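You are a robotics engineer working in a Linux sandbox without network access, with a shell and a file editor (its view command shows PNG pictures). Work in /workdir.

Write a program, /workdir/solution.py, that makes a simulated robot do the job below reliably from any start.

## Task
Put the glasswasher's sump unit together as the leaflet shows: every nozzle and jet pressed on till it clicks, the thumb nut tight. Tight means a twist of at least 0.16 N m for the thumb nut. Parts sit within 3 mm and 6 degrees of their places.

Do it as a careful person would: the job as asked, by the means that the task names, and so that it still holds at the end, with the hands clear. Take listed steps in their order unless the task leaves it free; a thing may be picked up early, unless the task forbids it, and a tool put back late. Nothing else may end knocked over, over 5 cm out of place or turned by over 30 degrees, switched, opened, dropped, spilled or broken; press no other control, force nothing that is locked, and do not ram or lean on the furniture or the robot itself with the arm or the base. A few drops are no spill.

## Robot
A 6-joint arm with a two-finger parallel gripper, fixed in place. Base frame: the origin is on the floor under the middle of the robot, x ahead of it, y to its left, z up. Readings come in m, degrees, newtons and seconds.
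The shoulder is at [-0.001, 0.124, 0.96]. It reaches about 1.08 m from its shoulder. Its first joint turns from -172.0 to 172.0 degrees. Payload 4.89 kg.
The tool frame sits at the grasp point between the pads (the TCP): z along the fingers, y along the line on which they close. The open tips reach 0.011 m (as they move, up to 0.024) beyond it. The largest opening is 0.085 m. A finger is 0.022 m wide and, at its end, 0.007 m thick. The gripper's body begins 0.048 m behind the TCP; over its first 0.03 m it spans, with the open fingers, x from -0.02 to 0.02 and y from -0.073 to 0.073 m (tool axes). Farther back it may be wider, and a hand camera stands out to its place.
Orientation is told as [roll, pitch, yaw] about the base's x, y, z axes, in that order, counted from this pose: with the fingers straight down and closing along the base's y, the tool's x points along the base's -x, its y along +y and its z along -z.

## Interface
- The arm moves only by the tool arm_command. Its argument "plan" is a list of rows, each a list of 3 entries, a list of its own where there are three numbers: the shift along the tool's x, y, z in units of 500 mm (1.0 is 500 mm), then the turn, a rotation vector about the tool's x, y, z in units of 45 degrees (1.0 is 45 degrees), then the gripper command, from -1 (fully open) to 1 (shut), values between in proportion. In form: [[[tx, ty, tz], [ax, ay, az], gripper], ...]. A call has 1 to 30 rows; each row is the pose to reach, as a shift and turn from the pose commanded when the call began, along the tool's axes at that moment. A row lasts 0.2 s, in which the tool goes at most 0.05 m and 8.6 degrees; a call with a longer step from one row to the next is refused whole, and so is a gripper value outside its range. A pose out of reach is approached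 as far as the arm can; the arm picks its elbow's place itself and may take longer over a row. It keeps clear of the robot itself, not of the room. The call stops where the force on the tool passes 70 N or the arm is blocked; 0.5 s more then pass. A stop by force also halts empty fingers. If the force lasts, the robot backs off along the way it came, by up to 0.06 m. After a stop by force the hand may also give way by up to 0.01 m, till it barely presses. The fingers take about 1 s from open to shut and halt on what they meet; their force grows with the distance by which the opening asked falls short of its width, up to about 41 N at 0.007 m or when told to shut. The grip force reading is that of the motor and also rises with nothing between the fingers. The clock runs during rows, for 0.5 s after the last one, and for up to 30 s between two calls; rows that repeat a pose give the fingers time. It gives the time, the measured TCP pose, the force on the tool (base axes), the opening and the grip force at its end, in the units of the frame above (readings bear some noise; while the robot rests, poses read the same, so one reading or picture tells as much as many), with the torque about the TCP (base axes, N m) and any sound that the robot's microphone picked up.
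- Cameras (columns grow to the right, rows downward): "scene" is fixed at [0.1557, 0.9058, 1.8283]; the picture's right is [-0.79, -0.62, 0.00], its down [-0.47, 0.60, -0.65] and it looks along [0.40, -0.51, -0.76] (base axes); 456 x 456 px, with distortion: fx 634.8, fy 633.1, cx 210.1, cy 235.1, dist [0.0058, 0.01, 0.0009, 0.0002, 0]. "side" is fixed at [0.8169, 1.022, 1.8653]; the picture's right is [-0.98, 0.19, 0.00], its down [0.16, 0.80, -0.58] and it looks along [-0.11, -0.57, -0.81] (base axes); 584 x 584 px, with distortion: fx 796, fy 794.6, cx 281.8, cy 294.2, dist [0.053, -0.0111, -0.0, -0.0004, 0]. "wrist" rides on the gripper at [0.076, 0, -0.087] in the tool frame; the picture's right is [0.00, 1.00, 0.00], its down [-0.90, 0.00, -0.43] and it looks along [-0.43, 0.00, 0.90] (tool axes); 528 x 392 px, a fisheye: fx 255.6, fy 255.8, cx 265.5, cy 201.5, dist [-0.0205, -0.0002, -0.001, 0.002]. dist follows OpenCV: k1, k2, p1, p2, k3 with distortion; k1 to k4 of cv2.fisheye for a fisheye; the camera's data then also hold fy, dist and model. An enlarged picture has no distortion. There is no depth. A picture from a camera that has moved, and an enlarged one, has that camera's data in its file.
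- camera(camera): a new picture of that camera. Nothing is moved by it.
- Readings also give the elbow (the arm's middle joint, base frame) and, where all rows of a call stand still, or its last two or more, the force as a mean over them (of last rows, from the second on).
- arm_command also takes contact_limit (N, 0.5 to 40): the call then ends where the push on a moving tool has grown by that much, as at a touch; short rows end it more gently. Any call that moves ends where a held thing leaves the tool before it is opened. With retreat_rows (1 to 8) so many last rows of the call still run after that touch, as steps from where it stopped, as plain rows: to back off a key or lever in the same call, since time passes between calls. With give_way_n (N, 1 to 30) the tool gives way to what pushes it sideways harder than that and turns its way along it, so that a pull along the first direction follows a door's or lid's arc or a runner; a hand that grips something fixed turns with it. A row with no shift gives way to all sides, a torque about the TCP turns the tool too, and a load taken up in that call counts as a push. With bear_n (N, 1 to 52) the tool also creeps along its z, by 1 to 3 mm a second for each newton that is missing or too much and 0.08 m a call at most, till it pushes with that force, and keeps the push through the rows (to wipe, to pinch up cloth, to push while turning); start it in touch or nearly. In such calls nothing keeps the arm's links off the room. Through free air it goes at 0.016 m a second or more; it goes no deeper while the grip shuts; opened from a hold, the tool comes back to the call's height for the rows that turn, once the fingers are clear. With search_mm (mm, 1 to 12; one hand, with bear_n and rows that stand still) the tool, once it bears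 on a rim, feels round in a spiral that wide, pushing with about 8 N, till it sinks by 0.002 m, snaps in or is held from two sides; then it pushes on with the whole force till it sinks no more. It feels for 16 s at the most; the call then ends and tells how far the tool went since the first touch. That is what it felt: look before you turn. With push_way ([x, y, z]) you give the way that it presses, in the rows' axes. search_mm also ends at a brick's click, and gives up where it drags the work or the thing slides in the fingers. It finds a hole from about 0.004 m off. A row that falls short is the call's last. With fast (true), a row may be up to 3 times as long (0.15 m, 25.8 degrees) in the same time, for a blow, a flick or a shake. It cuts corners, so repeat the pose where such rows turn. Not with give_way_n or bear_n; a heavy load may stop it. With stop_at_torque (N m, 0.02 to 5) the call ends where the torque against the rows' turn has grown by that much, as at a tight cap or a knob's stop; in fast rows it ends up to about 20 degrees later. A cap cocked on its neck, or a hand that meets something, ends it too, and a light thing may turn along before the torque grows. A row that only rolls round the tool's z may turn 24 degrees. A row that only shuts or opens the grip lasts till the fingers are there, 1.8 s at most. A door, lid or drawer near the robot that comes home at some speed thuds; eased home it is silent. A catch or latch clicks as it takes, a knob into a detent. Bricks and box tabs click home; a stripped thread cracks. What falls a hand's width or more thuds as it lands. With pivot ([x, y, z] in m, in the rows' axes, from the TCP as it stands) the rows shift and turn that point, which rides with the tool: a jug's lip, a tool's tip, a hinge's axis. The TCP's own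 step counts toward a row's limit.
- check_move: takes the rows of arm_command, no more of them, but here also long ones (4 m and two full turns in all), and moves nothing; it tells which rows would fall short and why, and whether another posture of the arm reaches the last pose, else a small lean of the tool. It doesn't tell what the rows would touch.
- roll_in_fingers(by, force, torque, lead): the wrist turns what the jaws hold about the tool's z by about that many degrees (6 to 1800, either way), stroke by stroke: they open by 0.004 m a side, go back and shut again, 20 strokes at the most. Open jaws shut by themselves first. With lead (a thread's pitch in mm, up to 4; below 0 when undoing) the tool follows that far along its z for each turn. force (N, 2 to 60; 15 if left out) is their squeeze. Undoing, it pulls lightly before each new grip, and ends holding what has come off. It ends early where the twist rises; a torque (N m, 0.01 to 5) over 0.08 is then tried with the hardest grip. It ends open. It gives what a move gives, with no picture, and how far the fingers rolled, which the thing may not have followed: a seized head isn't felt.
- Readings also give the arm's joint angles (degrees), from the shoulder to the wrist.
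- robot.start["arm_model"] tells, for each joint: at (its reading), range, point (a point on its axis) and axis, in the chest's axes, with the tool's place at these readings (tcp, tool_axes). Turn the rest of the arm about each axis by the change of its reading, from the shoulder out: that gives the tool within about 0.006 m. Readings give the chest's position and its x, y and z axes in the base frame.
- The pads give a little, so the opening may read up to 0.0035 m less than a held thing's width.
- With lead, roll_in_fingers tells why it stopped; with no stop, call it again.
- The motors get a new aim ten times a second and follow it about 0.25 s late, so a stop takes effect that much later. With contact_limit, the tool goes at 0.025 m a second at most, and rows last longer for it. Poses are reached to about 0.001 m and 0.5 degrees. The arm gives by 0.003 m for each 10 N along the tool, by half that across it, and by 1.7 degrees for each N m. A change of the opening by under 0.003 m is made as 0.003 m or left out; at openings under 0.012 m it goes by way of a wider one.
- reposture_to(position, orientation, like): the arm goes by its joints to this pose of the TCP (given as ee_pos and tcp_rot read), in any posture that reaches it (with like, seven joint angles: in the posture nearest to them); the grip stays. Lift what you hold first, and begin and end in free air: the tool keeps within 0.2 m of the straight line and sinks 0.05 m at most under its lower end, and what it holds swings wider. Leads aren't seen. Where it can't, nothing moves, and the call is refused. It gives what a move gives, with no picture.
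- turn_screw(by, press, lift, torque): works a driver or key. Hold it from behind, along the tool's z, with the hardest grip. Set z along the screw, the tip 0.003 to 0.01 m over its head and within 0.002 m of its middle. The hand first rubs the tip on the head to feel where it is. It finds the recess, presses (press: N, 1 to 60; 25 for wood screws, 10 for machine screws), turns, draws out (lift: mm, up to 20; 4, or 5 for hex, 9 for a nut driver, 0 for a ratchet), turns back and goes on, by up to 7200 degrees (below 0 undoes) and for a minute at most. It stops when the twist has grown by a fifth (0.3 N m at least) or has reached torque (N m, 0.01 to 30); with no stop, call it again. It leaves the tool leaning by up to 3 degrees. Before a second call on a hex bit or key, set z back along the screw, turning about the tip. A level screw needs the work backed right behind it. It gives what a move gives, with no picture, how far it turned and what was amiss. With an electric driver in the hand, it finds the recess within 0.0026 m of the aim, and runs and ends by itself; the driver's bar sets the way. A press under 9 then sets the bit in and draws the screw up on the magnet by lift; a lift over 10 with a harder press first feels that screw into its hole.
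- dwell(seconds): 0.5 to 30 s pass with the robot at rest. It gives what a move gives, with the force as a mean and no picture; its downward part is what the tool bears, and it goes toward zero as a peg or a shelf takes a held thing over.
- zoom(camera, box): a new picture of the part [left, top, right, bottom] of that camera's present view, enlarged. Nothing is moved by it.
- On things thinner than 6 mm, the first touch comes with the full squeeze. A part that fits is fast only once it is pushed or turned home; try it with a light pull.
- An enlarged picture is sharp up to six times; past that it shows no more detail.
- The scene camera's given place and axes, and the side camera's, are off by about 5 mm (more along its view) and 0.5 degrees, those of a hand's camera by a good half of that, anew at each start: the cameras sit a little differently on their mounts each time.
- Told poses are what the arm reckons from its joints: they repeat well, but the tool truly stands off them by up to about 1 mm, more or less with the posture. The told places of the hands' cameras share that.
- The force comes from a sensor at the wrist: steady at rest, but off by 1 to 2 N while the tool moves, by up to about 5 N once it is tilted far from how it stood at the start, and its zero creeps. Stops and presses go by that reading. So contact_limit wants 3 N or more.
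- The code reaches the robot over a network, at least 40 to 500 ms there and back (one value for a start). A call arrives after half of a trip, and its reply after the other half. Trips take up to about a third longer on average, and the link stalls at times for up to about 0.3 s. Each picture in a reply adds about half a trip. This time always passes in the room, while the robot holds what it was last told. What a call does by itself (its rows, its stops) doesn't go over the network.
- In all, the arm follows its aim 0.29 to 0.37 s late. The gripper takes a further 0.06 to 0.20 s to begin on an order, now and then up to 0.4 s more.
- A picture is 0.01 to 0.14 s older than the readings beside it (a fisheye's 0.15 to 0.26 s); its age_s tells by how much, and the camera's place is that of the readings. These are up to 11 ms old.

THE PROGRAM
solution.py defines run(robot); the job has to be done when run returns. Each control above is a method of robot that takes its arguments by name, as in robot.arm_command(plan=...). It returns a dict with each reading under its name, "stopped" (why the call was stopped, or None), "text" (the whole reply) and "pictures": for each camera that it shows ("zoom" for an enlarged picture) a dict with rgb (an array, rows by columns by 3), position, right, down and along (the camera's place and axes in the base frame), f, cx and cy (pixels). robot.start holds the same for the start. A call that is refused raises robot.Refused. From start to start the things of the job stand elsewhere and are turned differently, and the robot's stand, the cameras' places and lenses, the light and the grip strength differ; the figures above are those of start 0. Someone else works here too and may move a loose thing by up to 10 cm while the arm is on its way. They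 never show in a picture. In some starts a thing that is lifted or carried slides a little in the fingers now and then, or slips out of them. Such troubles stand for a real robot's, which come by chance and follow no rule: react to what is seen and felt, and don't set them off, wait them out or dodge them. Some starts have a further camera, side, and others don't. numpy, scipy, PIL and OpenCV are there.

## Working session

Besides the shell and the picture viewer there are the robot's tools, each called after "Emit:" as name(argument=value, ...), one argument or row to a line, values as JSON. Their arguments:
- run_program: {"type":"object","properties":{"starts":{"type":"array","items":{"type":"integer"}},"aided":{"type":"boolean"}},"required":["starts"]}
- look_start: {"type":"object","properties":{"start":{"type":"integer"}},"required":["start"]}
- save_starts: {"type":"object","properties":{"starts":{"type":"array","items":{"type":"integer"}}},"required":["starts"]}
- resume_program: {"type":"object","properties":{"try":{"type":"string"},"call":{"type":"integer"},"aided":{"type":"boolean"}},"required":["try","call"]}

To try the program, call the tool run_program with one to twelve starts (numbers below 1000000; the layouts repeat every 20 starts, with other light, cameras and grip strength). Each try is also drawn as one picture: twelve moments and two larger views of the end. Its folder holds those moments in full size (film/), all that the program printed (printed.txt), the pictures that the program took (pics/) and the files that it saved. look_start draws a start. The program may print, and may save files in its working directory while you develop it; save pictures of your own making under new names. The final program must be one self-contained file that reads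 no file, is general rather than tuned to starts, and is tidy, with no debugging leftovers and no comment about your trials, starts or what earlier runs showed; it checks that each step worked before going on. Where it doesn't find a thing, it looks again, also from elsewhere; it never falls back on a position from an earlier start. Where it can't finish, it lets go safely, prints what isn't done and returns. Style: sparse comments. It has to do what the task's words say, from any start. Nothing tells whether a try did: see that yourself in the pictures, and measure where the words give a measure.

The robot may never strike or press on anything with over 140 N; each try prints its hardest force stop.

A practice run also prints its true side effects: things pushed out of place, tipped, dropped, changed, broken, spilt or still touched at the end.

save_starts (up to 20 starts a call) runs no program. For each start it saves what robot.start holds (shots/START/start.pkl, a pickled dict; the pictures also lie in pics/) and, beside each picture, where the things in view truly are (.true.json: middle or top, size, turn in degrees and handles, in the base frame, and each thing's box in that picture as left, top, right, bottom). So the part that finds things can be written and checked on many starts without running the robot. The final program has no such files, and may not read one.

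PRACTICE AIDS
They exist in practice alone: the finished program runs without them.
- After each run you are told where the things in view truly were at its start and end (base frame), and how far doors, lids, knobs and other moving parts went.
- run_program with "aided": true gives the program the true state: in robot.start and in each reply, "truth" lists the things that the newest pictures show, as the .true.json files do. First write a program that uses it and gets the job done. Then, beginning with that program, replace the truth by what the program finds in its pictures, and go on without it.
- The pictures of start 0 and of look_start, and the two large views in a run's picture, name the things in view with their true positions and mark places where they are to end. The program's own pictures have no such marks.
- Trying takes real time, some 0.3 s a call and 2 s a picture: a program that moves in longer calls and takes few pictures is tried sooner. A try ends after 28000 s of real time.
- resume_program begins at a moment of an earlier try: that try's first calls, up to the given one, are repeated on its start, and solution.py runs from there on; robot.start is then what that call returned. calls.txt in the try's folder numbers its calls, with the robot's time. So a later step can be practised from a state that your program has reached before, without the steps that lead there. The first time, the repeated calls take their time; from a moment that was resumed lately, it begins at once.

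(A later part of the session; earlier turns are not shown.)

Emit:
run_program(
  starts=[71,72,73,74,75,76,77,78,79,80],
)

```text
start 71: the program ran to its end; ended at 1028 s after 518 calls; force stops 0; side effects: none; picture: runs/043_start71/film.png
truly, at the start (base frame, m): sump plate middle [0.617, 0.134, 0.799], turned -90.0 degrees; fine filter middle [0.725, -0.094, 0.744], turned -90.0 degrees; scrap strainer middle [0.785, 0.105, 0.74], turned 66.0 degrees; overflow pipe middle [0.719, -0.232, 0.751], turned -90.0 degrees; bearing ring middle [0.708, 0.343, 0.736], turned -90.0 degrees; wash arm middle [0.622, 0.477, 0.739], turned -180.0 degrees; spacer bush middle [0.754, 0.355, 0.734], turned 18.0 degrees; rinse arm middle [0.623, 0.409, 0.737], turned -180.0 degrees; bearing ring middle [0.633, 0.343, 0.736], turned -90.0 degrees; wash nozzle middle [0.43, -0.09, 0.728], turned 154.0 degrees; wash nozzle middle [0.588, -0.358, 0.728], turned -99.0 degrees; wash nozzle middle [0.841, -0.23, 0.728], turned -16.0 degrees; wash nozzle middle [0.436, -0.275, 0.728], turned -15.0 degrees; rinse jet middle [0.443, -0.187, 0.728], turned 116.0 degrees; rinse jet middle [0.482, -0.009, 0.728], turned 79.0 degrees; rinse jet middle [0.432, 0.039, 0.728], turned 8.0 degrees
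truly, at the end (base frame, m): sump plate middle [0.617, 0.134, 0.799], turned -90.0 degrees; fine filter middle [0.567, 0.218, 0.76], turned -40.0 degrees; scrap strainer middle [0.568, 0.218, 0.774], turned 76.0 degrees; overflow pipe middle [0.567, 0.049, 0.767], turned -70.0 degrees; bearing ring middle [0.617, 0.134, 0.862], turned -89.0 degrees; wash arm middle [0.616, 0.134, 0.813], turned 90.0 degrees; spacer bush middle [0.616, 0.134, 0.832], turned 6.0 degrees; rinse arm middle [0.616, 0.134, 0.851], turned 180.0 degrees; bearing ring middle [0.617, 0.134, 0.797], turned -101.0 degrees; wash nozzle middle [0.616, 0.074, 0.826], turned 64.0 degrees; wash nozzle middle [0.617, 0.249, 0.826], turned -106.0 degrees; wash nozzle middle [0.617, 0.194, 0.826], turned 112.0 degrees; wash nozzle middle [0.615, 0.019, 0.826], turned 66.0 degrees; rinse jet middle [0.508, 0.134, 0.862], turned 116.0 degrees; rinse jet middle [0.561, 0.134, 0.862], turned 101.0 degrees; rinse jet middle [0.671, 0.134, 0.862], turned -3.0 degrees

start 72: the program ran to its end; ended at 1167 s after 565 calls; force stops 0; side effects: none; picture: runs/043_start72/film.png
truly, at the start (base frame, m): sump plate middle [0.567, 0.234, 0.799], turned -90.0 degrees; fine filter middle [0.675, 0.006, 0.744], turned -90.0 degrees; scrap strainer middle [0.675, -0.068, 0.746], turned -90.0 degrees; overflow pipe middle [0.669, -0.132, 0.751], turned -90.0 degrees; bearing ring middle [0.672, 0.455, 0.736], turned -91.0 degrees; wash arm middle [0.59, 0.59, 0.739], turned 179.0 degrees; spacer bush middle [0.723, 0.265, 0.728], turned -166.0 degrees; rinse arm middle [0.589, 0.522, 0.737], turned 179.0 degrees; bearing ring middle [0.597, 0.456, 0.736], turned -91.0 degrees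; wash nozzle middle [0.784, -0.102, 0.728], turned 163.0 degrees; wash nozzle middle [0.655, -0.23, 0.728], turned -92.0 degrees; wash nozzle middle [0.419, 0.25, 0.728], turned 26.0 degrees; wash nozzle middle [0.618, -0.215, 0.728], turned 76.0 degrees; rinse jet middle [0.394, 0.009, 0.728], turned 5.0 degrees; rinse jet middle [0.384, 0.049, 0.728], turned 115.0 degrees; rinse jet middle [0.415, 0.184, 0.728], turned 25.0 degrees
truly, at the end (base frame, m): sump plate middle [0.567, 0.234, 0.799], turned -90.0 degrees; fine filter middle [0.517, 0.319, 0.76], turned -60.0 degrees; scrap strainer middle [0.517, 0.32, 0.774], turned -50.0 degrees; overflow pipe middle [0.517, 0.149, 0.767], turned -60.0 degrees; bearing ring middle [0.568, 0.234, 0.862], turned -96.0 degrees; wash arm middle [0.566, 0.234, 0.813], turned 90.0 degrees; spacer bush middle [0.566, 0.234, 0.832], turned -166.0 degrees; rinse arm middle [0.568, 0.234, 0.851], turned 180.0 degrees; bearing ring middle [0.566, 0.234, 0.797], turned -85.0 degrees; wash nozzle middle [0.566, 0.294, 0.826], turned 162.0 degrees; wash nozzle middle [0.567, 0.349, 0.826], turned -161.0 degrees; wash nozzle middle [0.566, 0.174, 0.826], turned -74.0 degrees; wash nozzle middle [0.566, 0.119, 0.826], turned 35.0 degrees; rinse jet middle [0.46, 0.235, 0.862], turned 4.0 degrees; rinse jet middle [0.623, 0.234, 0.862], turned 164.0 degrees; rinse jet middle [0.513, 0.234, 0.862], turned 115.0 degrees
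Trying again: the wash arm isn't turned as it was
Trying again: the wash nozzle doesn't lie as it seemed
Trying again: the wash nozzle isn't where it was

start 73: the program ran to its end; ended at 953 s after 478 calls; force stops 0; side effects: none; picture: runs/043_start73/film.png
truly, at the start (base frame, m): sump plate middle [0.556, -0.051, 0.799], turned -90.0 degrees; fine filter middle [0.675, -0.294, 0.744], turned -90.0 degrees; scrap strainer middle [0.614, -0.539, 0.74], turned -111.0 degrees; overflow pipe middle [0.399, -0.333, 0.745], turned 154.0 degrees; bearing ring middle [0.687, 0.166, 0.736], turned -88.0 degrees; wash arm middle [0.596, 0.296, 0.739], turned -178.0 degrees; spacer bush middle [0.473, 0.128, 0.734], turned -131.0 degrees; rinse arm middle [0.599, 0.228, 0.737], turned -178.0 degrees; bearing ring middle [0.612, 0.162, 0.736], turned -88.0 degrees; wash nozzle middle [0.745, -0.003, 0.728], turned 157.0 degrees; wash nozzle middle [0.742, -0.088, 0.728], turned -104.0 degrees; wash nozzle middle [0.414, -0.185, 0.728], turned -19.0 degrees; wash nozzle middle [0.79, -0.5, 0.728], turned -42.0 degrees; rinse jet middle [0.835, -0.354, 0.728], turned 163.0 degrees; rinse jet middle [0.383, -0.096, 0.728], turned 79.0 degrees; rinse jet middle [0.458, -0.433, 0.734], turned 17.0 degrees
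truly, at the end (base frame, m): sump plate middle [0.556, -0.051, 0.799], turned -90.0 degrees; fine filter middle [0.505, 0.034, 0.76], turned -70.0 degrees; scrap strainer middle [0.506, 0.034, 0.774], turned -72.0 degrees; overflow pipe middle [0.506, -0.136, 0.767], turned -176.0 degrees; bearing ring middle [0.556, -0.051, 0.862], turned -108.0 degrees; wash arm middle [0.555, -0.051, 0.813], turned 91.0 degrees; spacer bush middle [0.555, -0.051, 0.832], turned -151.0 degrees; rinse arm middle [0.556, -0.05, 0.851], turned 180.0 degrees; bearing ring middle [0.556, -0.051, 0.797], turned -106.0 degrees; wash nozzle middle [0.557, -0.166, 0.826], turned 62.0 degrees; wash nozzle middle [0.556, -0.111, 0.826], turned 176.0 degrees; wash nozzle middle [0.554, 0.009, 0.827], turned 70.0 degrees; wash nozzle middle [0.554, 0.064, 0.826], turned -81.0 degrees; rinse jet middle [0.448, -0.05, 0.862], turned -128.0 degrees; rinse jet middle [0.501, -0.05, 0.862], turned 88.0 degrees; rinse jet middle [0.611, -0.051, 0.862], turned 37.0 degrees
Trying again: the fingers didn't get the wash nozzle

start 74: the program ran to its end; ended at 1035 s after 521 calls; force stops 0; side effects: none; picture: runs/043_start74/film.png
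truly, at the start (base frame, m): sump plate middle [0.748, 0.194, 0.799], turned -93.0 degrees; fine filter middle [0.875, -0.044, 0.744], turned -90.0 degrees; scrap strainer middle [0.974, -0.258, 0.74], turned 1.0 degrees; overflow pipe middle [0.684, -0.268, 0.745], turned -95.0 degrees; bearing ring middle [0.868, 0.409, 0.736], turned -91.0 degrees; wash arm middle [0.786, 0.545, 0.739], turned 179.0 degrees; spacer bush middle [0.91, 0.292, 0.728], turned -48.0 degrees; rinse arm middle [0.785, 0.477, 0.737], turned 179.0 degrees; bearing ring middle [0.793, 0.41, 0.736], turned -91.0 degrees; wash nozzle middle [0.65, -0.084, 0.734], turned 92.0 degrees; wash nozzle middle [0.593, -0.043, 0.728], turned -65.0 degrees; wash nozzle middle [0.58, -0.088, 0.728], turned 89.0 degrees; wash nozzle middle [0.648, -0.147, 0.734], turned 100.0 degrees; rinse jet middle [0.608, 0.305, 0.728], turned 151.0 degrees; rinse jet middle [0.944, 0.169, 0.728], turned -145.0 degrees; rinse jet middle [0.59, -0.127, 0.728], turned 20.0 degrees
truly, at the end (base frame, m): sump plate middle [0.748, 0.194, 0.799], turned -93.0 degrees; fine filter middle [0.703, 0.281, 0.76], turned -53.0 degrees; scrap strainer middle [0.704, 0.282, 0.774], turned 38.0 degrees; overflow pipe middle [0.693, 0.112, 0.767], turned -48.0 degrees; bearing ring middle [0.748, 0.193, 0.862], turned -93.0 degrees; wash arm middle [0.747, 0.193, 0.813], turned 87.0 degrees; spacer bush middle [0.747, 0.194, 0.832], turned -51.0 degrees; rinse arm middle [0.748, 0.193, 0.851], turned 177.0 degrees; bearing ring middle [0.747, 0.194, 0.797], turned -96.0 degrees; wash nozzle middle [0.751, 0.253, 0.826], turned -179.0 degrees; wash nozzle middle [0.744, 0.134, 0.826], turned -138.0 degrees; wash nozzle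 middle [0.74, 0.079, 0.826], turned 47.0 degrees; wash nozzle middle [0.754, 0.308, 0.826], turned -156.0 degrees; rinse jet middle [0.693, 0.196, 0.862], turned 139.0 degrees; rinse jet middle [0.803, 0.19, 0.862], turned -177.0 degrees; rinse jet middle [0.64, 0.199, 0.862], turned 17.0 degrees
Trying again: the wash nozzle missed its peg

start 75: the program ran to its end; ended at 1012 s after 475 calls; force stops 0; side effects: none; picture: runs/043_start75/film.png
truly, at the start (base frame, m): sump plate middle [0.496, -0.377, 0.799], turned -135.0 degrees; fine filter middle [0.411, -0.614, 0.744], turned -135.0 degrees; scrap strainer middle [0.111, -0.653, 0.74], turned -157.0 degrees; overflow pipe middle [0.309, -0.708, 0.751], turned -135.0 degrees; bearing ring middle [0.699, -0.278, 0.736], turned -137.0 degrees; wash arm middle [0.74, -0.125, 0.739], turned 133.0 degrees; spacer bush middle [0.368, -0.273, 0.728], turned -49.0 degrees; rinse arm middle [0.69, -0.171, 0.737], turned 133.0 degrees; bearing ring middle [0.648, -0.223, 0.736], turned -137.0 degrees; wash nozzle middle [0.094, -0.537, 0.728], turned 161.0 degrees; wash nozzle middle [0.56, -0.548, 0.728], turned 108.0 degrees; wash nozzle middle [0.214, -0.497, 0.734], turned 44.0 degrees; wash nozzle middle [0.252, -0.812, 0.728], turned -98.0 degrees; rinse jet middle [0.295, -0.373, 0.728], turned 79.0 degrees; rinse jet middle [0.2, -0.766, 0.728], turned 115.0 degrees; rinse jet middle [0.172, -0.488, 0.728], turned -158.0 degrees
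truly, at the end (base frame, m): sump plate middle [0.496, -0.377, 0.799], turned -135.0 degrees; fine filter middle [0.521, -0.282, 0.76], turned -130.0 degrees; scrap strainer middle [0.52, -0.282, 0.774], turned -103.0 degrees; overflow pipe middle [0.401, -0.402, 0.767], turned -130.0 degrees; bearing ring middle [0.496, -0.377, 0.862], turned -154.0 degrees; wash arm middle [0.495, -0.376, 0.813], turned 45.0 degrees; spacer bush middle [0.495, -0.377, 0.832], turned -24.0 degrees; rinse arm middle [0.496, -0.377, 0.851], turned 134.0 degrees; bearing ring middle [0.495, -0.377, 0.797], turned -156.0 degrees; wash nozzle middle [0.414, -0.458, 0.827], turned -113.0 degrees; wash nozzle middle [0.453, -0.419, 0.826], turned 23.0 degrees; wash nozzle middle [0.538, -0.334, 0.827], turned 140.0 degrees; wash nozzle middle [0.576, -0.295, 0.826], turned -117.0 degrees; rinse jet middle [0.534, -0.416, 0.862], turned 104.0 degrees; rinse jet middle [0.571, -0.454, 0.862], turned 174.0 degrees; rinse jet middle [0.42, -0.3, 0.862], turned -139.0 degrees

start 76: the program ran to its end; ended at 960 s after 520 calls; force stops 0; side effects: none; picture: runs/043_start76/film.png
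truly, at the start (base frame, m): sump plate middle [0.617, 0.234, 0.799], turned -90.0 degrees; fine filter middle [0.725, 0.006, 0.744], turned -90.0 degrees; scrap strainer middle [0.736, -0.223, 0.74], turned -13.0 degrees; overflow pipe middle [0.494, -0.229, 0.745], turned 117.0 degrees; bearing ring middle [0.733, 0.442, 0.736], turned -89.0 degrees; wash arm middle [0.646, 0.575, 0.739], turned -179.0 degrees; spacer bush middle [0.514, 0.425, 0.734], turned -103.0 degrees; rinse arm middle [0.647, 0.507, 0.737], turned -179.0 degrees; bearing ring middle [0.658, 0.441, 0.736], turned -89.0 degrees; wash nozzle middle [0.665, -0.212, 0.728], turned -17.0 degrees; wash nozzle middle [0.598, -0.231, 0.728], turned 175.0 degrees; wash nozzle middle [0.477, 0.173, 0.728], turned 179.0 degrees; wash nozzle middle [0.446, -0.161, 0.728], turned -180.0 degrees; rinse jet middle [0.452, 0.219, 0.728], turned -134.0 degrees; rinse jet middle [0.457, 0.366, 0.728], turned 58.0 degrees; rinse jet middle [0.488, -0.117, 0.734], turned -22.0 degrees
truly, at the end (base frame, m): sump plate middle [0.617, 0.234, 0.799], turned -90.0 degrees; fine filter middle [0.567, 0.319, 0.76], turned -57.0 degrees; scrap strainer middle [0.568, 0.319, 0.774], turned 37.0 degrees; overflow pipe middle [0.567, 0.148, 0.767], turned 167.0 degrees; bearing ring middle [0.617, 0.234, 0.862], turned -90.0 degrees; wash arm middle [0.617, 0.234, 0.813], turned 90.0 degrees; spacer bush middle [0.616, 0.234, 0.832], turned -113.0 degrees; rinse arm middle [0.616, 0.234, 0.851], turned -180.0 degrees; bearing ring middle [0.616, 0.234, 0.797], turned -90.0 degrees; wash nozzle middle [0.617, 0.119, 0.826], turned -68.0 degrees; wash nozzle middle [0.617, 0.349, 0.826], turned -51.0 degrees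; wash nozzle middle [0.617, 0.174, 0.826], turned 100.0 degrees; wash nozzle middle [0.617, 0.294, 0.826], turned -79.0 degrees; rinse jet middle [0.671, 0.234, 0.862], turned -134.0 degrees; rinse jet middle [0.561, 0.234, 0.862], turned 48.0 degrees; rinse jet middle [0.724, 0.234, 0.862], turned -2.0 degrees
Trying again: the fine filter isn't where it was

start 77: the program ran to its end; ended at 862 s after 436 calls; force stops 0; side effects: none; picture: runs/043_start77/film.png
truly, at the start (base frame, m): sump plate middle [0.667, 0.034, 0.799], turned -90.0 degrees; fine filter middle [0.775, -0.194, 0.744], turned -90.0 degrees; scrap strainer middle [0.659, -0.424, 0.74], turned -34.0 degrees; overflow pipe middle [0.769, -0.332, 0.751], turned -90.0 degrees; bearing ring middle [0.754, 0.254, 0.736], turned -86.0 degrees; wash arm middle [0.66, 0.382, 0.739], turned -176.0 degrees; spacer bush middle [0.745, 0.46, 0.728], turned -153.0 degrees; rinse arm middle [0.665, 0.314, 0.737], turned -176.0 degrees; bearing ring middle [0.679, 0.249, 0.736], turned -86.0 degrees; wash nozzle middle [0.484, 0.03, 0.728], turned 159.0 degrees; wash nozzle middle [0.532, -0.002, 0.728], turned 20.0 degrees; wash nozzle middle [0.49, -0.041, 0.728], turned 59.0 degrees; wash nozzle middle [0.504, -0.194, 0.728], turned -47.0 degrees; rinse jet middle [0.865, 0.039, 0.728], turned 100.0 degrees; rinse jet middle [0.503, -0.085, 0.728], turned -62.0 degrees; rinse jet middle [0.491, -0.296, 0.728], turned 19.0 degrees
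truly, at the end (base frame, m): sump plate middle [0.667, 0.034, 0.799], turned -90.0 degrees; fine filter middle [0.618, 0.119, 0.76], turned -80.0 degrees; scrap strainer middle [0.619, 0.119, 0.774], turned 16.0 degrees; overflow pipe middle [0.617, -0.051, 0.767], turned -79.0 degrees; bearing ring middle [0.667, 0.034, 0.862], turned -107.0 degrees; wash arm middle [0.666, 0.034, 0.813], turned 90.0 degrees; spacer bush middle [0.666, 0.034, 0.832], turned 157.0 degrees; rinse arm middle [0.668, 0.034, 0.851], turned -180.0 degrees; bearing ring middle [0.667, 0.034, 0.797], turned -109.0 degrees; wash nozzle middle [0.666, 0.094, 0.826], turned -71.0 degrees; wash nozzle middle [0.667, -0.026, 0.826], turned -71.0 degrees; wash nozzle middle [0.667, -0.081, 0.826], turned 26.0 degrees; wash nozzle middle [0.666, 0.149, 0.826], turned 42.0 degrees; rinse jet middle [0.613, 0.034, 0.862], turned 130.0 degrees; rinse jet middle [0.723, 0.034, 0.862], turned -41.0 degrees; rinse jet middle [0.56, 0.034, 0.862], turned 19.0 degrees

start 78: the program ran to its end; ended at 381 s after 198 calls; force stops 0; side effects: none; picture: runs/043_start78/film.png
truly, at the start (base frame, m): sump plate middle [0.617, 0.084, 0.799], turned -90.0 degrees; fine filter middle [0.725, -0.144, 0.744], turned -90.0 degrees; scrap strainer middle [0.845, -0.301, 0.74], turned 78.0 degrees; overflow pipe middle [0.761, -0.008, 0.745], turned -98.0 degrees; bearing ring middle [0.729, 0.304, 0.736], turned -92.0 degrees; wash arm middle [0.648, 0.44, 0.739], turned 178.0 degrees; spacer bush middle [0.765, 0.144, 0.728], turned -135.0 degrees; rinse arm middle [0.646, 0.372, 0.737], turned 178.0 degrees; bearing ring middle [0.654, 0.306, 0.736], turned -92.0 degrees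; wash nozzle middle [0.462, -0.133, 0.728], turned 17.0 degrees; wash nozzle middle [0.585, -0.366, 0.728], turned 112.0 degrees; wash nozzle middle [0.437, -0.326, 0.728], turned -46.0 degrees; wash nozzle middle [0.528, -0.376, 0.728], turned -15.0 degrees; rinse jet middle [0.69, -0.403, 0.728], turned -104.0 degrees; rinse jet middle [0.456, -0.05, 0.728], turned -85.0 degrees; rinse jet middle [0.47, -0.01, 0.728], turned 128.0 degrees
truly, at the end (base frame, m): sump plate middle [0.617, 0.084, 0.799], turned -90.0 degrees; fine filter middle [0.567, 0.169, 0.76], turned -58.0 degrees; scrap strainer middle [0.982, -0.367, 0.744], turned -25.0 degrees; overflow pipe middle [0.568, -0.001, 0.767], turned -114.0 degrees; bearing ring middle [0.729, 0.304, 0.736], turned -92.0 degrees; wash arm middle [0.648, 0.44, 0.739], turned 178.0 degrees; spacer bush middle [0.765, 0.144, 0.728], turned -135.0 degrees; rinse arm middle [0.646, 0.372, 0.737], turned 178.0 degrees; bearing ring middle [0.654, 0.306, 0.736], turned -92.0 degrees; wash nozzle middle [0.462, -0.133, 0.728], turned 17.0 degrees; wash nozzle middle [0.585, -0.366, 0.728], turned 112.0 degrees; wash nozzle middle [0.437, -0.326, 0.728], turned -46.0 degrees; wash nozzle middle [0.528, -0.376, 0.728], turned -15.0 degrees; rinse jet middle [0.69, -0.403, 0.728], turned -104.0 degrees; rinse jet middle [0.456, -0.05, 0.728], turned -85.0 degrees; rinse jet middle [0.47, -0.01, 0.728], turned 128.0 degrees
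Trying again: the overflow pipe didn't go on
Trying again: the overflow pipe didn't go on
Trying again: the fine filter doesn't lie as it seemed
Trying again: the fine filter doesn't lie as it seemed
Trying again: the fine filter isn't where it was
Trying again: the scrap strainer slipped out of the fingers
Not done: no scrap strainer is to be seen.
Not fitted: scrap strainer, bearing ring, wash arm, wash nozzle, wash nozzle, wash nozzle, wash nozzle, spacer bush, rinse arm, bearing ring, thumb nut, rinse jet, rinse jet, rinse jet, rinse jet

start 79: the program ran to its end; ended at 3227 s after 1117 calls; force stops 0; side effects: none; picture: runs/043_start79/film.png
truly, at the start (base frame, m): sump plate middle [0.603, -0.256, 0.799], turned -136.0 degrees; fine filter middle [0.517, -0.508, 0.744], turned -135.0 degrees; scrap strainer middle [0.465, -0.561, 0.746], turned -135.0 degrees; overflow pipe middle [0.289, -0.595, 0.745], turned -114.0 degrees; bearing ring middle [0.827, -0.179, 0.736], turned -135.0 degrees; wash arm middle [0.862, -0.024, 0.739], turned 135.0 degrees; spacer bush middle [0.473, -0.15, 0.728], turned 103.0 degrees; rinse arm middle [0.814, -0.073, 0.737], turned 135.0 degrees; bearing ring middle [0.774, -0.126, 0.736], turned -135.0 degrees; wash nozzle middle [0.52, -0.707, 0.728], turned 88.0 degrees; wash nozzle middle [0.162, -0.452, 0.728], turned 126.0 degrees; wash nozzle middle [0.391, -0.23, 0.728], turned 43.0 degrees; wash nozzle middle [0.245, -0.455, 0.734], turned 145.0 degrees; rinse jet middle [0.675, -0.392, 0.728], turned -30.0 degrees; rinse jet middle [0.726, -0.41, 0.728], turned -27.0 degrees; rinse jet middle [0.278, -0.428, 0.734], turned 133.0 degrees
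truly, at the end (base frame, m): sump plate middle [0.603, -0.256, 0.799], turned -136.0 degrees; fine filter middle [0.63, -0.161, 0.76], turned -111.0 degrees; scrap strainer middle [0.63, -0.161, 0.774], turned -94.0 degrees; overflow pipe middle [0.507, -0.279, 0.767], turned -70.0 degrees; bearing ring middle [0.827, -0.179, 0.736], turned -135.0 degrees; wash arm middle [0.862, -0.024, 0.739], turned 135.0 degrees; spacer bush middle [0.473, -0.15, 0.728], turned 103.0 degrees; rinse arm middle [0.814, -0.073, 0.737], turned 135.0 degrees; bearing ring middle [0.603, -0.256, 0.797], turned -153.0 degrees; wash nozzle middle [0.52, -0.707, 0.728], turned 88.0 degrees; wash nozzle middle [0.162, -0.452, 0.728], turned 126.0 degrees; wash nozzle middle [0.391, -0.23, 0.728], turned 43.0 degrees; wash nozzle middle [0.245, -0.455, 0.734], turned 145.0 degrees; rinse jet middle [0.675, -0.392, 0.728], turned -30.0 degrees; rinse jet middle [0.726, -0.41, 0.728], turned -27.0 degrees; rinse jet middle [0.278, -0.428, 0.734], turned 133.0 degrees
Trying again: the scrap strainer isn't where it was
Trying again: there is no room to take the wash arm
Trying again: there is no room to take the wash arm
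Trying again: there is no room to take the wash arm
Trying again: there is no room to take the wash arm
Trying again: there is no room to take the wash arm
Trying again: there is no room to take the wash arm
Trying again: the wash arm isn't where it was
Trying again: the wash arm isn't where it was
Trying again: there is no room to take the wash arm
Trying again: the wash arm isn't where it was
Trying again: there is no room to take the wash arm
Trying again: there is no room to take the wash arm
Trying again: there is no room to take the wash arm
Trying again: the wash arm isn't where it was
Trying again: there is no room to take the wash arm
Trying again: the wash arm isn't where it was
Trying again: there is no room to take the wash arm
Trying again: the wash arm isn't where it was
Trying again: there is no room to take the wash arm
Trying again: there is no room to take the wash arm
Not done: the wash arm couldn't be fitted.
Not fitted: wash arm, wash nozzle, wash nozzle, wash nozzle, wash nozzle, spacer bush, rinse arm, bearing ring, thumb nut, rinse jet, rinse jet, rinse jet, rinse jet

start 80: the program ran to its end; ended at 1078 s after 493 calls; force stops 0; side effects: none; picture: runs/043_start80/film.png
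truly, at the start (base frame, m): sump plate middle [0.666, 0.241, 0.799], turned -90.0 degrees; fine filter middle [0.775, 0.006, 0.744], turned -90.0 degrees; scrap strainer middle [0.824, 0.201, 0.74], turned -10.0 degrees; overflow pipe middle [0.533, -0.24, 0.745], turned -111.0 degrees; bearing ring middle [0.766, 0.461, 0.736], turned -89.0 degrees; wash arm middle [0.679, 0.593, 0.739], turned -179.0 degrees; spacer bush middle [0.507, 0.227, 0.728], turned 177.0 degrees; rinse arm middle [0.68, 0.525, 0.737], turned -179.0 degrees; bearing ring middle [0.691, 0.459, 0.736], turned -89.0 degrees; wash nozzle middle [0.792, -0.225, 0.728], turned -5.0 degrees; wash nozzle middle [0.489, -0.072, 0.728], turned 21.0 degrees; wash nozzle middle [0.497, 0.13, 0.728], turned 137.0 degrees; wash nozzle middle [0.927, -0.076, 0.728], turned 100.0 degrees; rinse jet middle [0.502, -0.004, 0.728], turned 46.0 degrees; rinse jet middle [0.548, -0.029, 0.734], turned 91.0 degrees; rinse jet middle [0.648, -0.225, 0.728], turned 67.0 degrees
truly, at the end (base frame, m): sump plate middle [0.666, 0.241, 0.799], turned -90.0 degrees; fine filter middle [0.617, 0.326, 0.76], turned -50.0 degrees; scrap strainer middle [0.618, 0.327, 0.774], turned 10.0 degrees; overflow pipe middle [0.615, 0.156, 0.767], turned -61.0 degrees; bearing ring middle [0.666, 0.24, 0.862], turned -92.0 degrees; wash arm middle [0.666, 0.24, 0.813], turned 89.0 degrees; spacer bush middle [0.666, 0.24, 0.832], turned 176.0 degrees; rinse arm middle [0.666, 0.24, 0.851], turned 178.0 degrees; bearing ring middle [0.666, 0.241, 0.797], turned -89.0 degrees; wash nozzle middle [0.668, 0.355, 0.827], turned 112.0 degrees; wash nozzle middle [0.667, 0.3, 0.826], turned 111.0 degrees; wash nozzle middle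 [0.665, 0.18, 0.826], turned 106.0 degrees; wash nozzle middle [0.663, 0.125, 0.826], turned 79.0 degrees; rinse jet middle [0.558, 0.244, 0.862], turned 44.0 degrees; rinse jet middle [0.721, 0.238, 0.862], turned 89.0 degrees; rinse jet middle [0.774, 0.236, 0.862], turned 96.0 degrees
```

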